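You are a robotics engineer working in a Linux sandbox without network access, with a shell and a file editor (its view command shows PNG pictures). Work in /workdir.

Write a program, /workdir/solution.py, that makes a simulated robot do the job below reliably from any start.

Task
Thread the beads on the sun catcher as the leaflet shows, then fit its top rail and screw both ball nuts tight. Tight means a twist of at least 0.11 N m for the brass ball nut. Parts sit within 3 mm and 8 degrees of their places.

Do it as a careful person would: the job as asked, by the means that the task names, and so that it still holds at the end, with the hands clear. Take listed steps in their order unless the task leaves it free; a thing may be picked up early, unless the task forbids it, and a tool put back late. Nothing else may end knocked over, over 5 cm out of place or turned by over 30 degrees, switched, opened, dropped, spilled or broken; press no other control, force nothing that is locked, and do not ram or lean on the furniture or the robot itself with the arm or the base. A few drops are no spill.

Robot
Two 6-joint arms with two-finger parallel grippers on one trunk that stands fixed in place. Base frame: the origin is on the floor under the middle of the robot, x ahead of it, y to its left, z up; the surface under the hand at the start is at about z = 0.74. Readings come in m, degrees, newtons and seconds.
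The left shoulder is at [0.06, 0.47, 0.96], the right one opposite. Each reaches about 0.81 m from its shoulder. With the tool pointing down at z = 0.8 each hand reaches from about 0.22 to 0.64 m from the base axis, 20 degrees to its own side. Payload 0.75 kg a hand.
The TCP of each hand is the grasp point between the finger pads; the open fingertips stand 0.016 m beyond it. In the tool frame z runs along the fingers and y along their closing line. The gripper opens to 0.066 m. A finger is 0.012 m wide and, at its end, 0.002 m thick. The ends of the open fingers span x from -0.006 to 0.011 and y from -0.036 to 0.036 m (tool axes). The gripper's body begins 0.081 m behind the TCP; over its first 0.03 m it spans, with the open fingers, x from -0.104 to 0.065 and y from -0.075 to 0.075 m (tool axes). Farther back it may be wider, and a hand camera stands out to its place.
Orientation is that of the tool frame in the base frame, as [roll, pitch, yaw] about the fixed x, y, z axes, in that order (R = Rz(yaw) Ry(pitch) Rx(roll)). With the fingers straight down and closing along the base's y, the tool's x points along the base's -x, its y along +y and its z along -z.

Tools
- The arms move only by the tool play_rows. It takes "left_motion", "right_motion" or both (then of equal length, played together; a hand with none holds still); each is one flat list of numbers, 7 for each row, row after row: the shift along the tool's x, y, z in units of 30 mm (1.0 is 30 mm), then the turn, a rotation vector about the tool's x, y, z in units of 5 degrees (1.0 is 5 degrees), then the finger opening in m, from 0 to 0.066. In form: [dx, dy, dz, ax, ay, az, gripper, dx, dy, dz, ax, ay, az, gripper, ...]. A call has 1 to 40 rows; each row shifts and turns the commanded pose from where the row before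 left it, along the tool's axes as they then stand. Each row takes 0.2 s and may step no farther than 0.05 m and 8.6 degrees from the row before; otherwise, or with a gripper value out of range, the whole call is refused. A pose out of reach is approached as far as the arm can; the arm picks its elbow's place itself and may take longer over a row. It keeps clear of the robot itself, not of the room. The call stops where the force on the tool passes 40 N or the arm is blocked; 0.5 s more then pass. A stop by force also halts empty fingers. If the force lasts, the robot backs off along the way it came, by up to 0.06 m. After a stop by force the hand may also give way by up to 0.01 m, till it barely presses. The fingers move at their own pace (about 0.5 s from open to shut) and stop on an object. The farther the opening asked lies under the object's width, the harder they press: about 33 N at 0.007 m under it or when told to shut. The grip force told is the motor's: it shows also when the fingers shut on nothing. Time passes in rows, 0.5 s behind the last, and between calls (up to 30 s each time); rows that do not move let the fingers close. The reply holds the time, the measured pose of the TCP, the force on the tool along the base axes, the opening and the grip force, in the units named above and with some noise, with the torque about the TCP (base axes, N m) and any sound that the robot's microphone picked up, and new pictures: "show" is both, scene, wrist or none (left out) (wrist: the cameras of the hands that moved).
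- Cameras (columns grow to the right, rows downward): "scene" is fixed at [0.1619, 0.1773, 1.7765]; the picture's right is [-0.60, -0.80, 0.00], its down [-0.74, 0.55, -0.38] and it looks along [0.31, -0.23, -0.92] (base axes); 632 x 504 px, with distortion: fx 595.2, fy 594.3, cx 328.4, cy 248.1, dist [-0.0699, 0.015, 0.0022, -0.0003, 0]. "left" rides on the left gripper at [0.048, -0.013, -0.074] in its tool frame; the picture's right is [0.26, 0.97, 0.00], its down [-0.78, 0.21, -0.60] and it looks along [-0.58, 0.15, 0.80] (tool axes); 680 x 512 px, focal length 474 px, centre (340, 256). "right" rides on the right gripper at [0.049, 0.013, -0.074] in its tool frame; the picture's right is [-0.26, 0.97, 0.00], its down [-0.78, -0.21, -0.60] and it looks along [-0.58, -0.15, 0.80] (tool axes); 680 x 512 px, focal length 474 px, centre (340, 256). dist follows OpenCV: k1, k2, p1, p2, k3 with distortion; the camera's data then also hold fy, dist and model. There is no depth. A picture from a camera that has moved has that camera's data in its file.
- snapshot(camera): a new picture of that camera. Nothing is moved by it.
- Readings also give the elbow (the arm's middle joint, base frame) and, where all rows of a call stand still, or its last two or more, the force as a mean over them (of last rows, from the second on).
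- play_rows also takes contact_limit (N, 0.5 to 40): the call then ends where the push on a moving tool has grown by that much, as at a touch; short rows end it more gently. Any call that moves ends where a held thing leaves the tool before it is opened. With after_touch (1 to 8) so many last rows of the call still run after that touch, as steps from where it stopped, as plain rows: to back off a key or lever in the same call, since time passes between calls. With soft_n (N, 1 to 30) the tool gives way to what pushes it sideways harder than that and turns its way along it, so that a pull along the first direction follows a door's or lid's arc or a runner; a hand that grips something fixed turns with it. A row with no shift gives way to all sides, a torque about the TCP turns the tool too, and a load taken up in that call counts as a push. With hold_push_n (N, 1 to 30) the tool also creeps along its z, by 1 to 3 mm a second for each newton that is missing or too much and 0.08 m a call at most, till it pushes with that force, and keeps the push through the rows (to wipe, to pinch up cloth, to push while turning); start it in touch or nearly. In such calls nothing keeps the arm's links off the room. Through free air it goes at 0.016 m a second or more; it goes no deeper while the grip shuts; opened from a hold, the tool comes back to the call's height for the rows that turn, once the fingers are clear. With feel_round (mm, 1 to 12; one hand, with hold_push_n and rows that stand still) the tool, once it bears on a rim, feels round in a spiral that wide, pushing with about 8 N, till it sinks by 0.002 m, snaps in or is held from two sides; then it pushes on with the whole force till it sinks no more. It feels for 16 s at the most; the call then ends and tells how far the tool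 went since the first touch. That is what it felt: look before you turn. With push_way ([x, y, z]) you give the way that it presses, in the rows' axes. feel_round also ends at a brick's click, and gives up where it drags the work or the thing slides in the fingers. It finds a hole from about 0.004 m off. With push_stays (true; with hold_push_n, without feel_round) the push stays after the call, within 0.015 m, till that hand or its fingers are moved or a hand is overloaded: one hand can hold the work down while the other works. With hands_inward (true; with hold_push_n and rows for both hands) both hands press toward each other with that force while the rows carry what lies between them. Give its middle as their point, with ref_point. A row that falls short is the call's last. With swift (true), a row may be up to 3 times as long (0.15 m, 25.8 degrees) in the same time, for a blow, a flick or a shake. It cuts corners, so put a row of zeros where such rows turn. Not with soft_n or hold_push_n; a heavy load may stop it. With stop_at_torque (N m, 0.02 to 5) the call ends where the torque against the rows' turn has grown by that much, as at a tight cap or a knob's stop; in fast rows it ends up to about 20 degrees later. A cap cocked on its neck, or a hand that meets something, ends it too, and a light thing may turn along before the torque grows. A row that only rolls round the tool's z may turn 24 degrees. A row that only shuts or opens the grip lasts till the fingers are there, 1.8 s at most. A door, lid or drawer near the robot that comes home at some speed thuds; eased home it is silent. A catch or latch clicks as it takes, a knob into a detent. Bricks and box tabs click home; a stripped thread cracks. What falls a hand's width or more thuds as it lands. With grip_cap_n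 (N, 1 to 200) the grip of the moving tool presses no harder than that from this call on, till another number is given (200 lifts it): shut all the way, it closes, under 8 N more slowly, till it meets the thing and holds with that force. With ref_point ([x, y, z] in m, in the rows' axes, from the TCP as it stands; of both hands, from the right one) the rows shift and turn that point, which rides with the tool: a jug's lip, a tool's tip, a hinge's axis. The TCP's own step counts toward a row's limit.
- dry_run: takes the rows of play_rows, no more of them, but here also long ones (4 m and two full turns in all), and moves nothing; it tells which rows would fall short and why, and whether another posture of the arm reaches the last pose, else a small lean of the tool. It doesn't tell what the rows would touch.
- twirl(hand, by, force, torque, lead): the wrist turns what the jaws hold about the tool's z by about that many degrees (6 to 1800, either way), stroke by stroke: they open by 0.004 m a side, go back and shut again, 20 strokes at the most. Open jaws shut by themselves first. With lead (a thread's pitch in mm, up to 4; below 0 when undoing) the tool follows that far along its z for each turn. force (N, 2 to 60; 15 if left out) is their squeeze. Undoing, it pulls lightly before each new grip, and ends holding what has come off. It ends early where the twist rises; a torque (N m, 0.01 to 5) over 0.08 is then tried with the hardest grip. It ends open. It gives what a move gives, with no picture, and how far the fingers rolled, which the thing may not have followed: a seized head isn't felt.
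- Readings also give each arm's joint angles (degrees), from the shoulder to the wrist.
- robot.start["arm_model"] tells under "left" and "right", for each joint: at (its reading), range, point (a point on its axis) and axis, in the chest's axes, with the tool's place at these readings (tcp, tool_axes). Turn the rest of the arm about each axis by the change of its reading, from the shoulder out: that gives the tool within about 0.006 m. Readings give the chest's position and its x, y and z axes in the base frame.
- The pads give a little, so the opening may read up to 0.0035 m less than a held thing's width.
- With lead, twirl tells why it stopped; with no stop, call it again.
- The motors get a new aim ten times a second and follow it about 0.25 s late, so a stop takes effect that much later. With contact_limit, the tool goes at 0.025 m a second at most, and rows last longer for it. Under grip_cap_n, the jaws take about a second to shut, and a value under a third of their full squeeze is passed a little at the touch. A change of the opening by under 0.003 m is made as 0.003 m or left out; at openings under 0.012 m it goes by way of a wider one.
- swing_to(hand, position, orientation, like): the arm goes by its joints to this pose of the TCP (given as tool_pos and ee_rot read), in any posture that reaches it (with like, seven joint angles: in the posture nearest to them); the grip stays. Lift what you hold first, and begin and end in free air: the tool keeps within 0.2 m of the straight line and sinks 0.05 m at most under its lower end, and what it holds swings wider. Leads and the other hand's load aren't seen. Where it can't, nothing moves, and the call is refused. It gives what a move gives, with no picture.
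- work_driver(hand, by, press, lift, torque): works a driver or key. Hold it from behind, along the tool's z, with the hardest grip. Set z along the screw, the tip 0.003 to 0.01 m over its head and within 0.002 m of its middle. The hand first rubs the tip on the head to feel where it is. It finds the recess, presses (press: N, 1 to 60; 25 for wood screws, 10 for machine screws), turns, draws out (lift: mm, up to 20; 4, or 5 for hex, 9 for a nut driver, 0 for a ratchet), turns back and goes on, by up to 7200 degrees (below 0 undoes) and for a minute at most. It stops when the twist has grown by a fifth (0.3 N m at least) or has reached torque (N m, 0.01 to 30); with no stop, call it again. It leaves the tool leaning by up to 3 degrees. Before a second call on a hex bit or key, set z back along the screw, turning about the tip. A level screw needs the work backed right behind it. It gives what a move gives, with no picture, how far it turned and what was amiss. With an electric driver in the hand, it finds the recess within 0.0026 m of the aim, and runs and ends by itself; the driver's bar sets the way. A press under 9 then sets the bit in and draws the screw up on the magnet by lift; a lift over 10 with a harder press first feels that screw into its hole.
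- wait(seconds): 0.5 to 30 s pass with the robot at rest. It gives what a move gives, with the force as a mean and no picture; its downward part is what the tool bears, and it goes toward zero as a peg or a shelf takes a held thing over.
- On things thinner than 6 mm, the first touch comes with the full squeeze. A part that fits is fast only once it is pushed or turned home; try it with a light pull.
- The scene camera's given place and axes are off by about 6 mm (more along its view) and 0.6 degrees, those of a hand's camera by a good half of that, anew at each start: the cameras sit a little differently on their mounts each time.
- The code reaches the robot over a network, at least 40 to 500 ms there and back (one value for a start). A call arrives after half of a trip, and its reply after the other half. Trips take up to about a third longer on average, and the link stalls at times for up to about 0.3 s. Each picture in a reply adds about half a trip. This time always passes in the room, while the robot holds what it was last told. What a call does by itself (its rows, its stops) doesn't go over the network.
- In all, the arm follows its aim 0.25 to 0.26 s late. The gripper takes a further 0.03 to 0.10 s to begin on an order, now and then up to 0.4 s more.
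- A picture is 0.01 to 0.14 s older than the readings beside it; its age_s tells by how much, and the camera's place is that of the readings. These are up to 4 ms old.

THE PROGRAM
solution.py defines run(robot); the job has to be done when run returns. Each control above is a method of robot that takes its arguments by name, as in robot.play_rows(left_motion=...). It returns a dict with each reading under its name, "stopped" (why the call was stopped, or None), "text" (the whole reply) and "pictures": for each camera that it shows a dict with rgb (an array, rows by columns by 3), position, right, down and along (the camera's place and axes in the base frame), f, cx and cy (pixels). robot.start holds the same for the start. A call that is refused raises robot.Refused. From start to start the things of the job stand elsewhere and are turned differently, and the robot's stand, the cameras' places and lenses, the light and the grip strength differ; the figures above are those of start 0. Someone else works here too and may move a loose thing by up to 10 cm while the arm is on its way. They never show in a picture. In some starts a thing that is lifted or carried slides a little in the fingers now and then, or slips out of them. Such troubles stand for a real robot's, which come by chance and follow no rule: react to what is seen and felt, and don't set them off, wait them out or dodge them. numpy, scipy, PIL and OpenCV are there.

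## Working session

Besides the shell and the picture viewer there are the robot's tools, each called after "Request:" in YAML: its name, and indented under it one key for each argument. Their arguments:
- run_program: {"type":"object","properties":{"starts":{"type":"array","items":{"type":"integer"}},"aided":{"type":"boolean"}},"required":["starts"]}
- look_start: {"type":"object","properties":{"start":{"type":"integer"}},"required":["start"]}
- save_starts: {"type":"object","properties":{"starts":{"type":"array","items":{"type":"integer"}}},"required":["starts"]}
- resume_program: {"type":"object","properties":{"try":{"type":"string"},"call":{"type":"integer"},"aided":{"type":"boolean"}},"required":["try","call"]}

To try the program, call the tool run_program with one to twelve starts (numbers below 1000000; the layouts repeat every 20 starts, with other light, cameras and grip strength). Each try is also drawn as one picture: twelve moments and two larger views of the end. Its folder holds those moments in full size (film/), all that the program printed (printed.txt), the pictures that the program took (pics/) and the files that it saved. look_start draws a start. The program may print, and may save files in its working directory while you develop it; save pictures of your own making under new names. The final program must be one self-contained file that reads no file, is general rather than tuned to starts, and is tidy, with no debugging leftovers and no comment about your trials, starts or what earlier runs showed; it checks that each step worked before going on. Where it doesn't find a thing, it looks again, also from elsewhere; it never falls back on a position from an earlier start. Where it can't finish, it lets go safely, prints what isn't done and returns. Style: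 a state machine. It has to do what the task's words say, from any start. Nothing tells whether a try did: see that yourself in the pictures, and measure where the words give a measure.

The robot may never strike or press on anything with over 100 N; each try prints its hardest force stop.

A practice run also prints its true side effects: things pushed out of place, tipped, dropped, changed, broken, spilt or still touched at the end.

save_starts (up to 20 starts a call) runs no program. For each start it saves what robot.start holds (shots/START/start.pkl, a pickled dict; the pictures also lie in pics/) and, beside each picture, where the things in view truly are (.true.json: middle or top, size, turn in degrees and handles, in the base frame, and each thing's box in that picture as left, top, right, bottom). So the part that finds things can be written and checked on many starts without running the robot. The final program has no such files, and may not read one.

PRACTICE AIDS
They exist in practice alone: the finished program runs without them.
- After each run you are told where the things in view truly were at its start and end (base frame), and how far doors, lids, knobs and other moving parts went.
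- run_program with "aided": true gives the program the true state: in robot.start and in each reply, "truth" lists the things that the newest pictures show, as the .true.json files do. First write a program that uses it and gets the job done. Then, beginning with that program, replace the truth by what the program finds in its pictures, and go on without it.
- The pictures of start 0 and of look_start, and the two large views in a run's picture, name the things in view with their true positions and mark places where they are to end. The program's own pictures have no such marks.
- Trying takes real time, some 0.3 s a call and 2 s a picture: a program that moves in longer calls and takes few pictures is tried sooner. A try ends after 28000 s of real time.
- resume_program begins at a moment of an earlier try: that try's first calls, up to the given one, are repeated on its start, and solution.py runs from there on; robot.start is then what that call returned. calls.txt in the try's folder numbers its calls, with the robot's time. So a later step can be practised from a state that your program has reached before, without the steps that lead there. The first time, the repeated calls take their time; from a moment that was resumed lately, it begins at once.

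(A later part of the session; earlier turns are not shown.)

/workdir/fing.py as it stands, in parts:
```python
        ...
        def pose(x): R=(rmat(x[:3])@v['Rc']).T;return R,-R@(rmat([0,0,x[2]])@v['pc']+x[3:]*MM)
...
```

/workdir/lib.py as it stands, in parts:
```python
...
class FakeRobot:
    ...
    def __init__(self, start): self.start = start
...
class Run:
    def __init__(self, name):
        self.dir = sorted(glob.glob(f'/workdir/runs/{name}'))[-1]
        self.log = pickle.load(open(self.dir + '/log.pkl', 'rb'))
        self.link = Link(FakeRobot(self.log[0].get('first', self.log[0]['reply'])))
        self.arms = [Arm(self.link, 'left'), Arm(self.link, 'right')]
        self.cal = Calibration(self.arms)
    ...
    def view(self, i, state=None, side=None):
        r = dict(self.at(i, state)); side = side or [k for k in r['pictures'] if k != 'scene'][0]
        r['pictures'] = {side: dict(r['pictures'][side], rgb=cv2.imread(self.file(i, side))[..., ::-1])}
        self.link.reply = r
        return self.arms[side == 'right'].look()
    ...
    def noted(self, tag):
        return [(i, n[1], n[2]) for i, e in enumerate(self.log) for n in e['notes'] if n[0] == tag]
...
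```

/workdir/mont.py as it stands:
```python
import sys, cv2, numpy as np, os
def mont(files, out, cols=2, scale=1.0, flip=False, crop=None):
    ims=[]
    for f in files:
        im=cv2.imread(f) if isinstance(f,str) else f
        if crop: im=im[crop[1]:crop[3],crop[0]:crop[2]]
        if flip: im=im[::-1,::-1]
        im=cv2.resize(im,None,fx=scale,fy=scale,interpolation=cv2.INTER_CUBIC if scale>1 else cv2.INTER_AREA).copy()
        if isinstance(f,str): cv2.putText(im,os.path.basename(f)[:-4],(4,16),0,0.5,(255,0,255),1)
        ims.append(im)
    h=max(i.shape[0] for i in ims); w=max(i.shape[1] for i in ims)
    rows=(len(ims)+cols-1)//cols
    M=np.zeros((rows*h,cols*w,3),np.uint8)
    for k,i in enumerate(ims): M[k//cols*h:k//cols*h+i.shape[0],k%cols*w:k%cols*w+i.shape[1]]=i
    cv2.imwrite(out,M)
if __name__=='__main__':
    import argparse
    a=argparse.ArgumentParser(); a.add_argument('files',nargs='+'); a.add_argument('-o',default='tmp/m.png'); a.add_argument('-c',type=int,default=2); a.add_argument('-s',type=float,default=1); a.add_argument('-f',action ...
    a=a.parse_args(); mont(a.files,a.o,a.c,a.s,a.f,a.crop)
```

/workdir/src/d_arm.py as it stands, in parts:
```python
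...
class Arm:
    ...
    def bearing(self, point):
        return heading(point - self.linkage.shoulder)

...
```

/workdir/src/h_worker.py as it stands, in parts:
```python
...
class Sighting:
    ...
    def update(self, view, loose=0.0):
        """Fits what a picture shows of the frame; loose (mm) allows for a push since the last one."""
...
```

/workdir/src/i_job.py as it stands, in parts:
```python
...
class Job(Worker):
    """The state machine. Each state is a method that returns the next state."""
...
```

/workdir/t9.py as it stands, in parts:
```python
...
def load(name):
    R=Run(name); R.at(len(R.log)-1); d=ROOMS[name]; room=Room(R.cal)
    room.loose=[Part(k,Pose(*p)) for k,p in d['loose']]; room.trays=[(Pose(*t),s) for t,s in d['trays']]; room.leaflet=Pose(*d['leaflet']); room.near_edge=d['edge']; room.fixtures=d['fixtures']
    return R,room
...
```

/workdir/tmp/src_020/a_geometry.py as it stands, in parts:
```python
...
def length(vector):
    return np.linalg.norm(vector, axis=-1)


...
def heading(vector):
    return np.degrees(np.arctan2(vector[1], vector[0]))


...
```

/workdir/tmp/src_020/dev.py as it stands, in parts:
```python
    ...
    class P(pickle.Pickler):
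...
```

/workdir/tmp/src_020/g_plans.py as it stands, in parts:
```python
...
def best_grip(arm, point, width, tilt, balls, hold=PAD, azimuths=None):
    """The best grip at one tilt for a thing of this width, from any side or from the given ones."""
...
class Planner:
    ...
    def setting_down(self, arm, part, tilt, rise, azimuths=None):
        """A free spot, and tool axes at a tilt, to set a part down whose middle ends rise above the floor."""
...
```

```bash
cd /workdir && sed -n '/^\[280 /,$p' runs/021_start5/notes.txt | grep -v " frame \| hover \|state" | cut -c1-190 | head -48; echo; sed -n '/^\[29[5-9] /,$p' runs/021_start8/notes.txt | grep -v " frame \| hover \|state" | cut -c1-170 | head -16
```

```text
[280 500s] track nut [ 275.23 -372.74  748.97] 88 [33. 36.  0.] [39 46  0]
[280 500s] mounting 5.333 [(24.264, 0, 0.032), (144.991, 0, 0.032)]
[280 500s] regrasp 26.861 ((7.420, -25, 0.032), array([ 0.46, -0.41,  0.76]), -31.393, 50.0)
[281 505s] track nut [ 275.   -372.6   748.94] 86 [33. 37.  0.] [39 45  0]
[285 510s] track nut [ 275.29 -372.76  749.05] 87 [30. 42.  0.] [47 53  0]
[286 512s] grasp nut (7.420, -25, 0.032) at [2.08 1.55 7.83] left -1.265
[288 515s] stopped stopped in row 4 (right hand): the held thing left the tool; the commanded pose is now the measured one
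[288 515s] TROUBLE the nut didn't come up
[306 556s] surveyed 14 ['nut', 'nut']
[306 556s] chosen Step(kind='nut', x=-88, z=153.950) right [ 0.28 -0.37  0.75]
[308 562s] track nut [ 282.49 -372.37  749.45] 83 [29. 32.  0.] [38 44  0]
[308 562s] mounting 6.012 [(13.639, 0, 0.032), (144.986, 0, 0.032)]
[308 562s] regrasp 49.343 ((5.821, -15, 0.032), array([ 0.46, -0.41,  0.76]), -31.393, 50.0)
[309 566s] track nut [ 283.53 -372.11  749.14] 83 [33. 38.  0.] [38 44  0]
[313 572s] track nut [ 283.42 -372.21  749.56] 85 [33. 43.  0.] [47 54  0]
[314 573s] grasp nut (5.821, -15, 0.032) at [4.62 0.67 8.86] left -1.196
[316 577s] held nut 17.4 [-0.32  0.77  0.76  0.36 -0.13  0.2 ] [ 4.99 -0.13  9.07] [24. 41.  0.] [33 54  0] 1 2
[317 583s] held nut 17.4 [-0.16 -0.14  0.44 -0.07 -0.   -0.08] [ 4.91 -0.13  8.99] [14. 42.  0.] [33 54  0] 39 18 SLID [ 6.78 -0.72  2.86 -0.08 -0.   -0.14] [23. 45.  0.]
[318 585s] put nut left 0.721 lean 22.340
[321 595s] track nut [ 450.78 -405.8   757.91] 2 [55. 14.  0.] [61 22  0]
[321 595s] mounting 5.333 [(9.298, 0, 0.032), (144.986, 0, 0.032)]
[325 601s] track nut [ 450.63 -406.1   757.96] 2 [42. 30.  0.] [55 33  0]
[326 602s] grasp nut (9.298, 0, 0.032) at [ 0.69 -0.02  6.96] left -1.532
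[328 606s] held nut 16.3 [ 0.6  -0.85 -0.07  0.01  0.03  0.01] [0.7  0.03 6.96] [15. 26.  0.] [33 30  0] 1 6
[329 612s] held nut 16.3 [ 0.26  0.01 -0.04 -0.05  0.05 -0.01] [0.65 0.07 6.95] [21. 25.  0.] [33 29  0] 1 0
[330 614s] held nut 16.3 [ 0.41 -0.1   0.01  0.07  0.03  0.12] [0.73 0.1  7.07] [12. 25.  0.] [33 29  0] 39 8
[336 621s] felt -0.819 [-0.6, 0.5, 10.0]
[343 630s] held nut 16.0 [ 0.1  -0.68  0.02 -0.19  0.   -0.17] [1.   0.21 6.07] [ 3. 18.  0.] [32 27  0] 39 16 SLID [-0.25  3.83  0.12 -0.84 -0.03  0.06] [12. 20.  0.]
[343 630s] over [ 0.42 -0.06  4.46] lean 4.405
[344 631s] TROUBLE the nut has turned in the fingers
[346 639s] held nut 16.0 [ 0.26 -0.47 -0.07 -0.17 -0.03 -0.19] [0.19 0.15 6.11] [16. 25.  0.] [33 27  0] 1 4
[347 640s] put nut left 0.096 lean 4.434
[365 682s] surveyed 14 ['nut', 'nut']
[365 682s] chosen Step(kind='nut', x=-88, z=153.950) right [ 0.46 -0.4   0.75]
[367 689s] track nut [ 456.69 -404.15  757.93] 3 [47. 16.  0.] [57 24  0]
[367 689s] mounting 5.333 [(9.395, 0, 0.032), (144.976, 0, 0.032)]
[371 694s] track nut [ 456.8  -403.54  758.01] 2 [45. 31.  0.] [56 33  0]
[372 696s] grasp nut (9.395, 0, 0.032) at [-0.01 -0.12  6.71] left -1.786
[374 699s] held nut 16.3 [ 1.   -0.05 -0.08  0.07  0.13  0.19] [0.06 0.13 6.9 ] [17. 28.  0.] [34 28  0] 1 3
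[375 706s] held nut 16.3 [ 0.08 -0.27  0.02  0.01  0.03  0.04] [0.07 0.15 6.94] [21. 28.  0.] [34 29  0] 1 -7
[376 708s] held nut 16.3 [ 0.25 -0.1   0.01 -0.03  0.01 -0.02] [0.04 0.16 6.92] [10. 27.  0.] [34 28  0] 39 16 SLID [ 1.32  0.92 -0.   -1.06 -0.04  1.93] [22. 26.  0.]
[381 714s] felt -2.032 [-0.3, -0.7, 7.0]
[386 720s] held nut 16.2 [-0.09 -0.06 -0.01 -0.06 -0.03 -0.09] [0.15 0.36 6.69] [14. 19.  0.] [32 28  0] 39 2
[386 720s] over [-0.08 -0.38  2.53] lean 0.597
[387 722s] touch [ 0.12 -0.31 -1.87] [0.5, 1.6, 0.3]
[388 722s] held nut 16.3 [ 0.44  0.19 -0.1   0.01 -0.08 -0.07] [0.17 0.28 6.62] [11. 25.  0.] [34 28  0] 39 2
[388 722s] in [ 1.58 -0.09 -2.3 ] 1.041 [-1.2, 0.7, 0.1]
[389 726s] started [-0.69  2.71 -3.62] [-1.2, -2.0, -0.6]

[296 569s] held rail 21.3 [ 0.47 -0.03  0.03 -0.1  -0.04  0.16] [ 3.57 -0.4  10.83] [219.  18.   0.  20.  24.  14.] [293  19   0  20  26  19] 1 -12
[297 572s] held rail 21.3 [ 0.08  0.06  0.01  0.01  0.   -0.06] [ 3.57 -0.4  10.77] [214.  18.   0.  17.  18.  16.] [296  19   0  20  26  19] 1 0
[302 580s] held rail 21.3 [ 0.07 -0.05 -0.04  0.01 -0.01  0.05] [ 3.59 -0.41 10.82] [197.  17.   0.  19.  20.  17.] [294  19   0  20  26  19] 1 -4
[302 580s] over [ 87.94   0.29 147.29 -88.06  -0.71 146.68] [0.3  0.72]
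[303 582s] touch [ 88.31   1.27 140.43 -87.69   0.11 139.32] [-0.7, 0.2, 1.9]
[306 585s] held rail 21.3 [ 0.26 -5.51 -0.41  0.12  0.03 -0.18] [ 3.7  -0.38 10.64] [182.  20.   0.  20.  15.   9.] [311  20   0  21  27  14] 39 3
[306 585s] down [ 88.1    4.95 143.6  -86.93   3.33 125.23] [-2.2, -3.6, 19.6]
[308 590s] held rail 21.3 [ 0.29 -0.42  0.16 -0.04 -0.01  0.01] [ 3.66 -0.4  10.65] [225.  19.   0.  17.  12.  13.] [308  21   0  21  27  14] 39 20
[309 593s] held rail 21.3 [ 0.06 -0.03 -0.    0.03 -0.01 -0.02] [ 3.7  -0.41 10.64] [202.  18.   0.  17.  12.  10.] [309  21   0  21  27  14] 39 10
[313 600s] held rail 21.3 [ 0.05  0.02 -0.01  0.01  0.    0.02] [ 3.7  -0.41 10.65] [179.  17.   0.  18.  14.  11.] [309  21   0  21  27  14] 39 26
[313 600s] over [ 87.74   0.13 146.95 -88.26  -0.42 146.71] [0.29 0.49]
[314 602s] touch [ 88.01   0.25 138.57 -87.99  -0.44 138.1 ] [0.0, 0.2, 1.8]
[316 604s] held rail 21.3 [ 0.2   0.7   0.1   0.53 -0.03 -0.74] [ 4.24 -0.43  9.91] [190.   7.   0.  18.  17.   6.] [312  20   0  21  27  13] 39 5
[316 604s] down [ 87.42   0.   124.07 -88.56  -0.87 126.2 ] [0.5, -1.1, 6.8]
[319 612s] check [337.94 -53.81 -15.69] [ 1.34 -0.43  0.28 -0.28  0.26  0.67] [118.   8.   8.   0.   9.   7.] [144  19  12   0  12  11] absent: [10.  0.  0.  0.  0.  0.]
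[319 612s] chosen Step(kind='nut', x=-88, z=153.950) right [ 0.27 -0.35  0.75]
```

View /workdir/runs/021_start8/film.png

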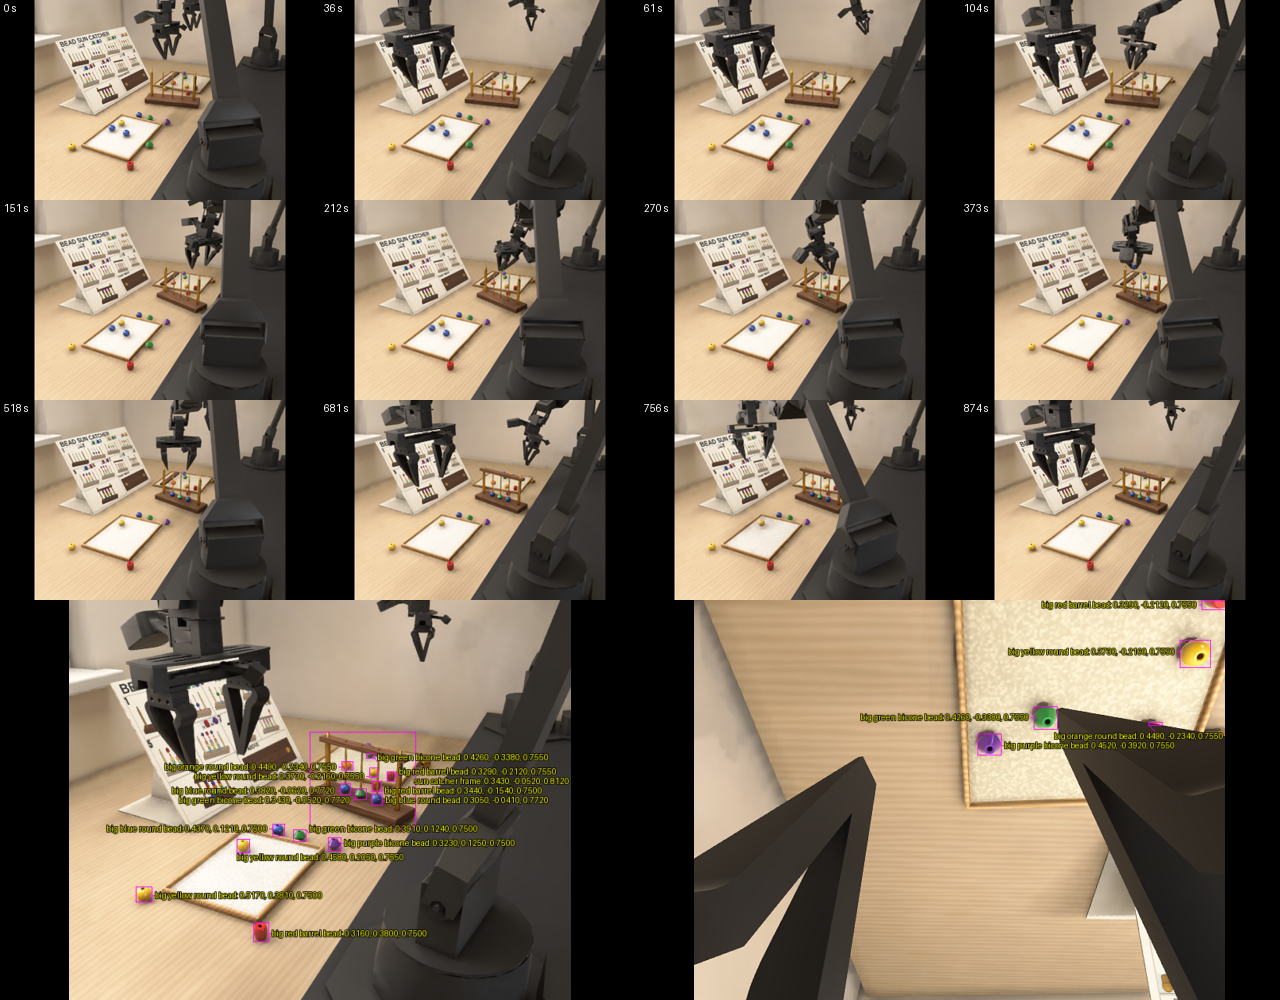

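```bash
cd /workdir && cat >> lib.py <<'EOF'
def load_job(name, call=None):
    import io
    R = Run(name); C = pickle.load(open(R.dir + '/ckpt.pkl', 'rb'))
    call = max(k for k in C if call is None or k <= call)
    class U(pickle.Unpickler):
        def persistent_load(self, k): return R.link if k == "link" else globals()[k]
    job = Job.__new__(Job); job.__dict__.update(U(io.BytesIO(C[call][1])).load())
    for part in job.room.loose + job.room.mounted: part.__init__(part.kind, part.pose)
    R.link.reply = R.log[min(call, len(R.log) - 1)]['reply']
    return R, job, C[call][0]
def draw_room(room, extra=(), name='tmp/a.png'):
    im = np.full((700, 1100, 3), 255, np.uint8)
    px = lambda p: (int(500 - p[1] * 1000), int(800 - p[0] * 1000))
    for b in room.balls():
        if b[2] < .8: cv2.circle(im, px(b), int(b[3] * 1000), (120, 120, 120), 1)
    for p in room.loose:
        cv2.putText(im, p.kind[:3], px(p.pose.p), 0, .4, (200, 0, 0))
        cv2.line(im, px(p.pose.p), px(p.pose.p + p.pose.axis * .03), (0, 0, 255), 2)
    for p in extra: cv2.circle(im, px(p), 3, (0, 160, 0), -1)
    cv2.imwrite(name, im)
EOF
grep "regrasp\|track nut\|chosen" runs/021_start8/notes.txt | tail -4 | cut -c1-150;  grep "regrasp\|track nut\|chosen" runs/021_start5/notes.txt | tail -4 | cut -c1-150
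cat > t15.py <<'EOF'
from lib import *
ims=[]
for name in ('021_start8','021_start5'):
    R0=Run(name); i=[i for i,w,d in R0.noted('regrasp')][-1]
    R,job,st=load_job(name,i); P=job.planner; part=job.part; arm=job.arm
    print(st, part.pose.p, part.pose.axis, 'bearing', arm.bearing(part.pose.p), 'axis heading', heading(part.pose.axis), length((part.pose.p-arm.linkage.shoulder)[:2]))
    balls=job.room.balls(part)
    for sense in (0,180):
        print(sense,[(t,round(float(best_grip(arm,part.pose.p,part.width,t,balls,azimuths=[heading(part.pose.axis)+sense])[0]),0)) for t in (-32,-25,-15,0,15,30,40,48)])
    print([(t,P.setting_down(arm,part,t,.0126)[0]) for t in (-30,50)])
    draw_room(job.room); ims.append(cv2.imread('tmp/a.png')[150:650,450:])
cv2.imwrite('tmp/a.png',np.hstack(ims))
EOF
python t15.py
```

```text
[418 861s] chosen Step(kind='nut', x=-88, z=153.950) right [ 0.28 -0.35  0.75]
[420 868s] track nut [ 276.52 -348.15  749.1 ] 85 [33. 35.  0.] [38 39  0]
[420 868s] state regrasp 420
[420 868s] regrasp inf None
[507 1009s] state regrasp 507
[507 1009s] regrasp 80.601 ((34.876, -25, 0.032), array([ 0.43, -0.27,  0.76]), 68.082, 50.0)
[508 1014s] track nut [ 432.51 -272.1   753.91] 85 [28. 29.  0.] [38 44  0]
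[512 1019s] track nut [ 432.12 -272.21  754.21] 87 [37. 48.  0.] [46 54  0]
regrasp [ 0.28 -0.35  0.75] [-0.56 -0.82  0.1 ] bearing 29.347349744631533 axis heading -124.20175884915196 0.2486281681948078
0 [(-32, inf), (-25, inf), (-15, inf), (0, inf), (15, inf), (30, inf), (40, inf), (48, inf)]
180 [(-32, inf), (-25, inf), (-15, inf), (0, inf), (15, inf), (30, inf), (40, inf), (48, inf)]
[(-30, np.float64(0.6666666666666666)), (50, np.float64(2.995422167424782))]
regrasp [ 0.43 -0.27  0.75] [0.89 0.45 0.04] bearing 27.975832372854157 axis heading 26.876528853165443 0.4215623045169115
0 [(-32, inf), (-25, inf), (-15, 0.0), (0, 0.0), (15, 0.0), (30, inf), (40, inf), (48, inf)]
180 [(-32, inf), (-25, inf), (-15, inf), (0, inf), (15, inf), (30, inf), (40, inf), (48, inf)]
[(-30, np.float64(1.3333333333333333)), (50, np.float64(3.2389306801276856))]
```

View /workdir/tmp/a.png

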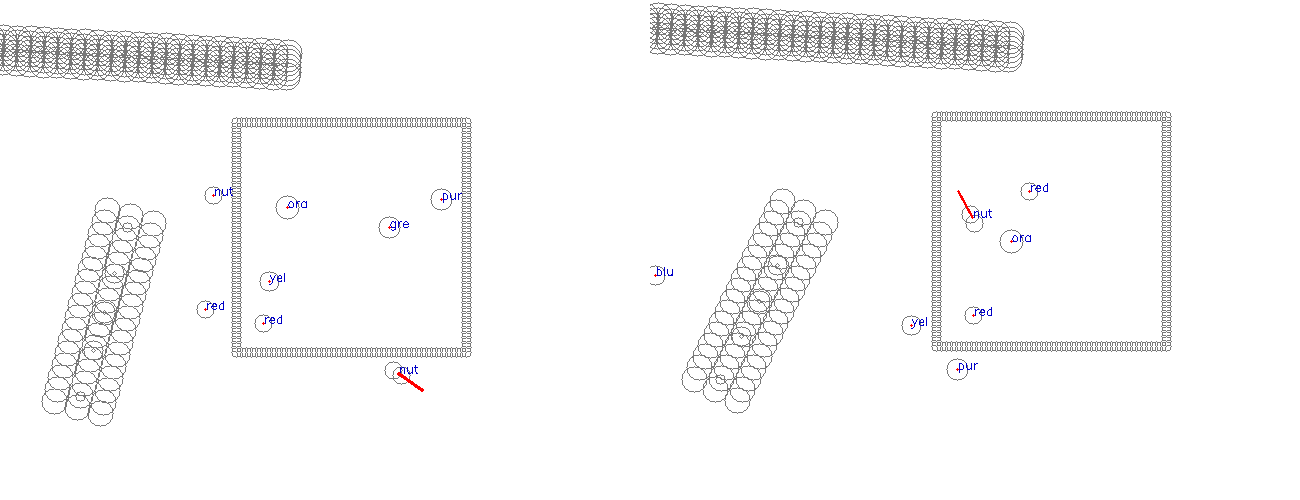

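```bash
cd /workdir && cat > t13.py <<'EOF'
from lib import *
R=Run('021_start0'); ims=[]
for i in range(514,533):
    e=R.log[i]
    T=[t for t in e['reply'].get('truth',[]) if 'frame' in t['name']]
    print(i,e['stack'][-3:], T and (T[0]['centre'],T[0]['yaw'],T[0]['tilt']), e['state'] and e['state']['place'])
    if e['reply']['pictures']: ims.append(cv2.resize(R.view(i).rgb[::-1,::-1,::-1],None,fx=.55,fy=.55))
ims+= [ims[0]*0]*(-len(ims)%4)
cv2.imwrite('tmp/a.png',np.vstack([np.hstack(ims[k:k+4]) for k in range(0,len(ims),4)]))
EOF
python t13.py
```

```text
514 ['wind_back', 'roll', 'play'] ([0.349, -0.091, 0.812], -87.0, 0) [348.56 -90.42 -86.27]
515 ['wind_back', 'shift', 'play'] ([0.349, -0.091, 0.812], -87.0, 0) [348.56 -90.42 -86.27]
516 ['run_down', 'set_grip', 'play'] ([0.349, -0.091, 0.812], -87.0, 0) [348.56 -90.42 -86.27]
517 ['run_down', 'roll', 'play'] ([0.346, -0.102, 0.812], -87.0, 0) [348.56 -90.42 -86.27]
518 ['run_down', 'roll', 'play'] ([0.346, -0.102, 0.812], -87.0, 0) [348.56 -90.42 -86.27]
519 ['wind_back', 'set_grip', 'play'] ([0.346, -0.102, 0.812], -87.0, 0) [348.56 -90.42 -86.27]
520 ['wind_back', 'roll', 'play'] ([0.363, -0.101, 0.817], -87.0, 13) [348.56 -90.42 -86.27]
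521 ['let_go', 'set_grip', 'play'] ([0.365, -0.101, 0.817], -87.0, 15) [348.56 -90.42 -86.27]
522 ['free_hand', 'shift', 'play'] ([0.347, -0.102, 0.813], -87.0, 1) [348.56 -90.42 -86.27]
523 ['go', 'move', 'play'] ([0.346, -0.102, 0.812], -87.0, 0) [348.56 -90.42 -86.27]
524 ['go', 'move', 'play'] ([0.346, -0.102, 0.812], -87.0, 0) [348.56 -90.42 -86.27]
525 ['go', 'move', 'play'] ([0.346, -0.102, 0.812], -87.0, 0) [348.56 -90.42 -86.27]
526 ['go', 'move', 'play'] ([0.346, -0.102, 0.812], -87.0, 0) [348.56 -90.42 -86.27]
527 ['go', 'move', 'play'] ([0.346, -0.102, 0.812], -87.0, 0) [348.56 -90.42 -86.27]
528 ['let_go', 'set_grip', 'play'] ([0.346, -0.102, 0.812], -87.0, 0) [348.56 -90.42 -86.27]
529 ['free_hand', 'shift', 'play'] ([0.346, -0.102, 0.812], -87.0, 0) [348.56 -90.42 -86.27]
530 ['go', 'move', 'play'] ([0.346, -0.102, 0.812], -87.0, 0) [ 345.7  -101.85  -87.06]
531 ['go', 'move', 'play'] ([0.346, -0.102, 0.812], -87.0, 0) [ 345.7  -101.85  -87.06]
532 ['go', 'move', 'play'] ([0.346, -0.102, 0.812], -87.0, 0) [ 345.81 -101.71  -87.07]
```

View /workdir/tmp/a.png

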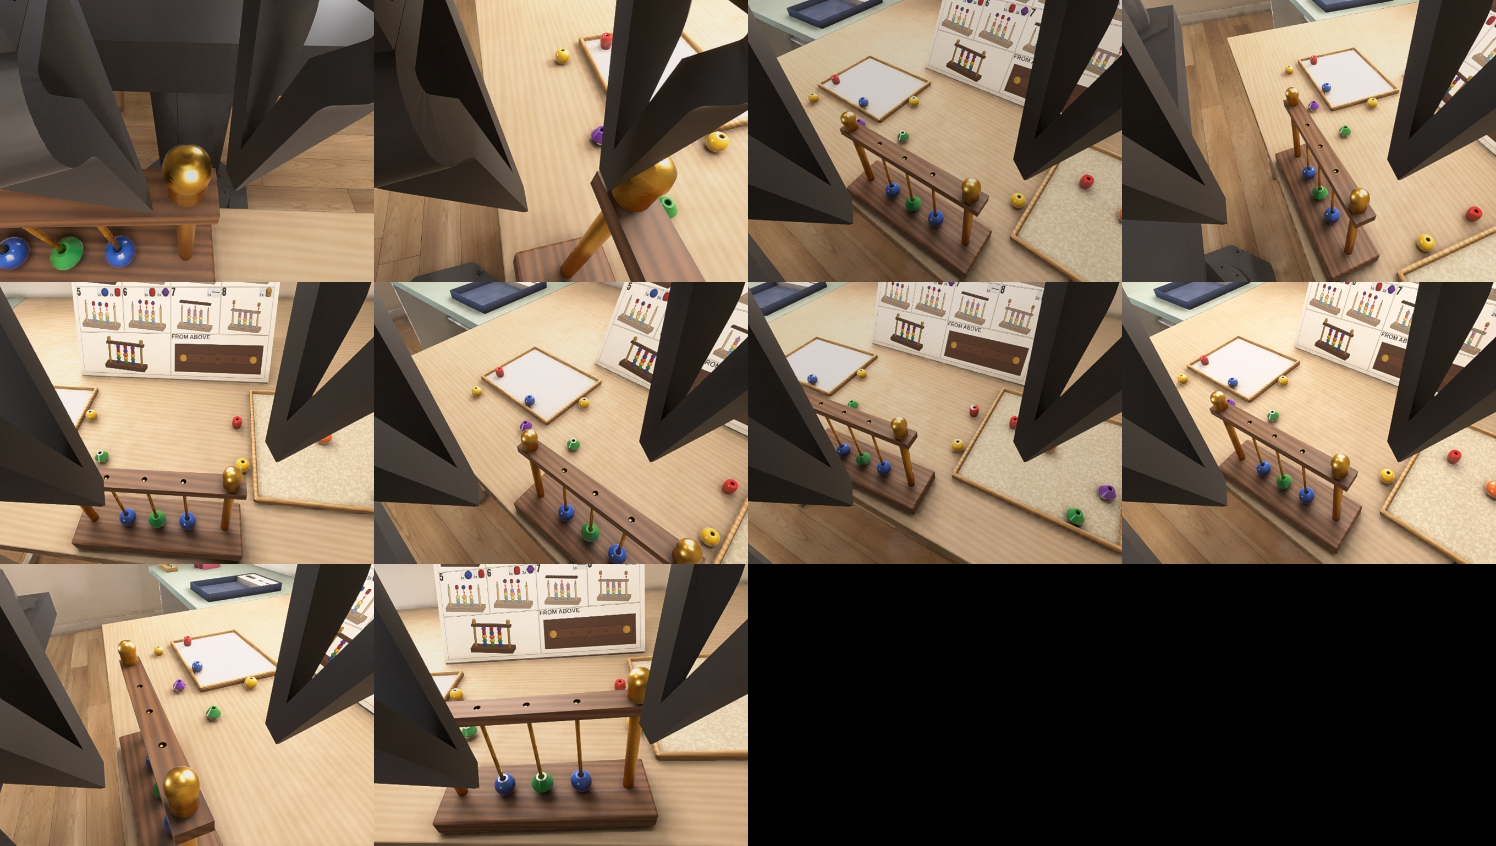

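```bash
cd /workdir && wc -l src/*.py && cat build.py ed.py
```

```text
   164 src/a_geometry.py
   102 src/b_shapes.py
   232 src/c_vision.py
   355 src/d_arm.py
    70 src/dev.py
   111 src/e_parts.py
   143 src/f_room.py
   270 src/g_plans.py
   297 src/h_worker.py
   308 src/i_job.py
  2052 total
"""python build.py            -> final solution.py
   python build.py dev [extra.py] [K=V ...] -> with logging (and an experiment that overrides things)"""
import glob, sys
text = "".join(open(f).read() for f in sorted(glob.glob("/workdir/src/[a-z]_*.py")))
if len(sys.argv) == 1:
    text = "".join(l for l in text.splitlines(True) if not l.rstrip().endswith("# DEV"))
else:
    flags = dict(a.split("=") for a in sys.argv[2:] if "=" in a)
    text += f"\n\nFLAGS = {flags!r}\n" + open("/workdir/src/dev.py").read()
    if "resume" in flags:
        import pickle
        text += f"\nRESUME = {pickle.load(open('/workdir/runs/' + flags['resume'] + '/ckpt.pkl', 'rb'))[int(flags['call'])]!r}\n"
    for a in sys.argv[2:]:
        if "=" not in a: text += "\n" + open(a).read()
compile(text, "solution.py", "exec")
open("/workdir/solution.py", "w").write(text)
print(text.count("\n"), "lines")
def edit(f,*pairs):
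    f='/workdir/src/'+f if '/' not in f else f
    s=open(f).read()
    for a,b in pairs:
        if isinstance(a,tuple):
            i=s.index(a[0]); j=s.index(a[1],i) if a[1] else len(s); s=s[:i]+b+s[j:]
        else:
            assert a in s,(f,a); s=s.replace(a,b)
    open(f,'w').write(s)
```

```bash
cd /workdir && cat src/a_geometry.py src/b_shapes.py
```

```text
"""Assembles the bead sun catcher: beads, top rail and both ball nuts.

Both arms first calibrate themselves on the sun catcher's frame. From then on
every part is located by fitting its outline to the hand cameras' pictures, on
the table and again in the fingers. A state machine (class Job) does the steps
of the leaflet in order and checks each one before it goes on.

Lengths are in metres unless marked MM, angles in degrees.
"""
from collections import namedtuple
from functools import lru_cache

import cv2
import numpy as np
from scipy.spatial import ConvexHull
from scipy.spatial.distance import cdist
from scipy.spatial.transform import Rotation

MM = 1e-3
UP = np.array([0.0, 0.0, 1.0])
TABLE = 0.74
FELT = TABLE + 5 * MM
SAFE = 0.935  # A tool at this height clears the frame, also with a part in its fingers.

# The leaflet's layers from the bottom up, as colours on the three rods.
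PATTERN = (("blue", "green", "blue"),
           ("green", "yellow", "green"),
           ("yellow", "orange", "yellow"),
           ("red", "blue", "red"),
           ("purple", "red", "purple"))


class Trouble(Exception):
    """A step did not work as expected."""


# ---------------------------------------------------------------- geometry

def turn_y(angle):
    c, s = np.cos(np.radians(angle)), np.sin(np.radians(angle))
    return np.array([[c, 0, s], [0, 1, 0], [-s, 0, c]])


def turn_z(angle):
    c, s = np.cos(np.radians(angle)), np.sin(np.radians(angle))
    return np.array([[c, -s, 0], [s, c, 0], [0, 0, 1]])


def turn(vector):
    return cv2.Rodrigues(np.radians(np.asarray(vector, float)))[0]


def turn_of(matrix):
    return Rotation.from_matrix(matrix).as_rotvec(degrees=True)


def unit(vector):
    return vector / max(np.linalg.norm(vector), 1e-12)


def length(vector):
    return np.linalg.norm(vector, axis=-1)


def angle_between(a, b):
    return np.degrees(np.arccos(np.clip(unit(a) @ unit(b), -1, 1)))


def heading(vector):
    return np.degrees(np.arctan2(vector[1], vector[0]))


def wrap(angle, period=360):
    return (angle + period / 2) % period - period / 2


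def swing(a, b):
    """The least turn that takes direction a to direction b."""
    axis = np.cross(a, b)
    if length(axis) < 1e-9:
        axis = np.cross(a, [0.6, 0.8, 0.0])
    return turn(unit(axis) * angle_between(a, b))


def pointing(azimuth, tilt=0.0):
    """Tool axes with the fingers down, then raised by tilt toward azimuth."""
    return turn_z(azimuth) @ turn_y(-tilt) @ np.diag([-1.0, 1.0, -1.0])


class Pose(namedtuple("Pose", "p R")):
    """A place p and axes R (as columns)."""

    def out(self, points):
        return np.asarray(points) @ self.R.T + self.p

    def into(self, points):
        return (np.asarray(points) - self.p) @ self.R

    def __matmul__(self, other):
        return Pose(self.out(other.p), self.R @ other.R)

    def inverse(self):
        return Pose(-self.p @ self.R, self.R.T)

    def shifted(self, by):
        return Pose(self.p + by, self.R)

    def backed(self, distance):
        return self.shifted(-self.R[:, 2] * distance)

    def nudged(self, step):
        """Turned by step[:3] about its own origin and shifted by step[3:] mm."""
        return Pose(self.p + step[3:] * MM, turn(step[:3]) @ self.R)

    def step_to(self, other):
        return np.r_[turn_of(other.R @ self.R.T), (other.p - self.p) / MM]

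    @property
    def axis(self):
        return self.R[:, 2]


def upright(point, yaw=0.0):
    return Pose(np.array(point, float), turn_z(yaw))


def spread(turns, shifts, axes=np.eye(3)):
    """Covariance of a pose step from deviations (degrees, mm) along axes."""
    basis = np.kron(np.eye(2), axes)
    return basis @ np.diag(np.r_[np.broadcast_to(turns, 3), np.broadcast_to(shifts, 3)] ** 2.0) @ basis.T


class Linkage:
    """Closed-form kinematics of one arm."""

    UPPER = np.array([0.0595, 0.0, 0.3])
    FORE = 0.3
    HAND = 0.1998

    def __init__(self, model, chest):
        self.shoulder = np.array(model["point"][1]) + chest
        self.sense = np.sign(model["axis"][0][2])

    def forward(self, q):
        R = turn_z(self.sense * q[0]) @ turn_y(q[1])
        p = self.shoulder + R @ self.UPPER
        R = R @ turn_y(q[2])
        p = p + R[:, 2] * self.FORE
        R = R @ turn_z(self.sense * q[3]) @ turn_y(q[4]) @ turn_z(self.sense * q[5])
        return Pose(p + R[:, 2] * self.HAND, R)

    def inverse(self, pose):
        """Joint angles for a pose; beyond reach, those of the stretched arm."""
        wrist = pose.p - pose.axis * self.HAND - self.shoulder
        upper = length(self.UPPER)
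        crank = np.arctan2(self.UPPER[0], self.UPPER[2])
        cosine = (wrist @ wrist - upper ** 2 - self.FORE ** 2) / (2 * upper * self.FORE)
        bend = np.arccos(np.clip(cosine, -1, 1))
        lean = (np.arctan2(np.hypot(wrist[0], wrist[1]), wrist[2]) - crank
                - np.arctan2(self.FORE * np.sin(bend), upper + self.FORE * np.cos(bend)))
        waist, lean, elbow = heading(wrist), np.degrees(lean), np.degrees(bend + crank)
        M = (turn_z(waist) @ turn_y(lean + elbow)).T @ pose.R
        return np.array([self.sense * waist, lean, elbow, self.sense * heading(M[:, 2]),
                         angle_between(M[:, 2], UP), self.sense * heading([-M[2, 0], M[2, 1]])])


# ------------------------------------------------------------------ shapes

# A convex piece of a thing. tone: the mix of R, G, B that is higher on it than around it.
# hides: it covers other outlines. trust: its outline counts only above this z.
# sight: it shows only while the z of the direction to the eye is between these.
# mark: it lies on another piece, which doesn't hide it.
Solid = namedtuple("Solid", "points tone hides trust sight mark", defaults=(True, -1.0, (-2, 2), False))

TONES = {"brass": (0.3, 0.7, -1.25), "walnut": (0.45, -1.1, 0.0), "dark": (-0.4, -0.4, -0.2),
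         "light": (0.3, 0.7, -0.2),
         "blue": (-1.0, 0.0, 1.0), "green": (-1.0, 1.2, -0.2), "purple": (0.2, -1.2, 1.0),
         "red": (1.0, -1.15, 0.0), "orange": (1.0, -0.6, -0.6), "yellow": (0.5, 0.5, -1.2)}


def lathe(profile, x=0.0, count=32):
    """Points of a body turned about z from (radius, z) pairs in mm."""
    a = np.arange(count) * 2 * np.pi / count
    return np.vstack([np.c_[x + r * np.cos(a), r * np.sin(a), np.full(count, z)] for r, z in profile]) * MM


def slab(size, middle_z, rounding):
    """Points of a box with rounded edges, from measures in mm."""
    a, e = np.meshgrid(*[np.linspace(0, np.pi / 2, 4)] * 2)
    corner = np.c_[(np.cos(e) * np.cos(a)).ravel(), (np.cos(e) * np.sin(a)).ravel(), np.sin(e).ravel()]
    corner = corner * rounding + np.array(size) / 2 - rounding
    signs = [(x, y, z) for x in (1, -1) for y in (1, -1) for z in (1, -1)]
    return (np.vstack([corner * s for s in signs]) + [0, 0, middle_z]) * MM


# The frame, in mm from the middle of its underside; x runs along its row of rods.
BASE = (220, 70, 22)
RODS, ROD_TOP = (-40, 0, 40), 132.2
POSTS, SHOULDER, STUD_TOP = (-88, 88), 124.7, 143.3


def stud_shape(x, foot, tone):
    return Solid(lathe([(2.8, foot), (2.8, STUD_TOP - 1.45), (1.73, STUD_TOP)], x), TONES[tone])


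FRAME = ([Solid(slab(BASE, 11, 3.6), TONES["walnut"], False, 8 * MM)]
         + [Solid(lathe([(1.74, 22), (1.74, ROD_TOP - 2.2), (1.06, ROD_TOP)], x, 16), TONES["brass"]) for x in RODS]
         + [Solid(lathe([(5.16, 22), (5.16, SHOULDER)], x), TONES["brass"]) for x in POSTS]
         + [stud_shape(x, SHOULDER, "brass") for x in POSTS])


def finger_shape(opening, back=-14.0):
    """Both fingers in the tool's axes, from their tips to z = back (mm)."""
    tip = np.array([[x, y, 15.8] for x in (-1.34, 8.65) for y in (-0.06, 1.52)])
    root = np.array([[x, y, -14.0] for x in (-11.0, 14.2) for y in (2.4, 15.9)])
    root = tip + (root - tip) * (15.8 - back) / 29.8
    points = np.vstack([tip, root]) * MM + [0, opening / 2, 0]
    return [Solid(points * [1, side, 1], TONES["dark"], True, -8 * MM) for side in (1, -1)]


def hole_marks(radius, z, tone, x=0.0):
    """A hole's mouth, facing up if z is positive. It is dark, but seen straight down its wall may mirror the floor."""
    tone, dark = np.array(tone), np.array(TONES["dark"])
    looks = [(0.7 * dark - 0.5 * tone, (0.25, 0.94)), (-tone if tone.any() else dark, (0.94, 2))]
    return [Solid(lathe([(radius, z)], x, 24), tuple(look), False, sight=sorted(np.sign(z) * np.array(sight)), mark=True)
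            for look, sight in looks]


def bead_shape(colour, profile):
    """A bead about its middle, from the profile of its upper half. A bicone's far half only mirrors the floor."""
    tone, halves = TONES[colour], [lathe([(r, side * z) for r, z in profile], count=48) for side in (1, -1)]
    body = ([Solid(half, tone, False, sight=sight) for half, sight in zip(halves, ((-0.2, 2), (-2, 0.2)))]
            if profile is BICONE else [Solid(np.vstack(halves), tone)])
    return body + hole_marks(2.56, 9.1, tone) + hole_marks(2.56, -9.1, tone)


def arc(radius, height, low, high, middle=0.0):
    """A profile along an ellipse about z = middle."""
    angles = np.linspace(np.arcsin((low - middle) / height), np.arcsin((high - middle) / height), 12)
    return [(radius * np.cos(a), middle + height * np.sin(a)) for a in angles]


# The loose parts about their middles. Beads and nuts have z along their holes, the rail has x along its length.
BALL = arc(10.55, 11.3, 0, 9.9)
BICONE = [(11.3, -0.8), (11.3, 0.8), (5.1, 9.9)]
BARREL = [(9.13 - 1.83 * (z / 9.9) ** 2, z) for z in np.linspace(0, 9.9, 6)]
RAIL = (204, 22, 10)
SHAPES = {"blue": bead_shape("blue", BALL), "yellow": bead_shape("yellow", BALL),
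          "orange": bead_shape("orange", arc(12.63, 11.04, 0, 9.9)), "red": bead_shape("red", BARREL),
          "green": bead_shape("green", BICONE), "purple": bead_shape("purple", BICONE),
          "nut": [Solid(lathe(arc(9.1, 9.11, -2, 12.6, 3.5), count=48), TONES["brass"]),
                  Solid(lathe([(7.6, -12.65), (8.2, -12.05), (8.2, 0)], count=48), TONES["brass"]),
                  *hole_marks(3.14, -12.15, TONES["brass"])],
          "rail": [Solid(slab(RAIL, 0, 1.5), TONES["walnut"], True, -3 * MM)]
          + [mark for x in POSTS + RODS for mark in hole_marks(3.47 if x in POSTS else 2.76, 5, (0, 0, 0), x)]}

# The leaflet's stages. Each step puts a part's middle at x and z of the frame, in mm.
# A nut is first started on its stud; "twist" then runs it down and tightens it.
Step = namedtuple("Step", "kind x z")
BEAD, NUT = 19.8, 25.3
RAIL_TOP = SHOULDER + RAIL[2]
STAGES = ([[Step(colour, x, BASE[2] + BEAD * (layer + 0.5)) for x, colour in zip(RODS, colours)]
           for layer, colours in enumerate(PATTERN)]
          + [[Step("rail", 0, RAIL_TOP - RAIL[2] / 2)],
             [Step("nut", x, STUD_TOP - 2 + NUT / 2) for x in POSTS],
             [Step("twist", x, RAIL_TOP + NUT / 2) for x in POSTS]])
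```

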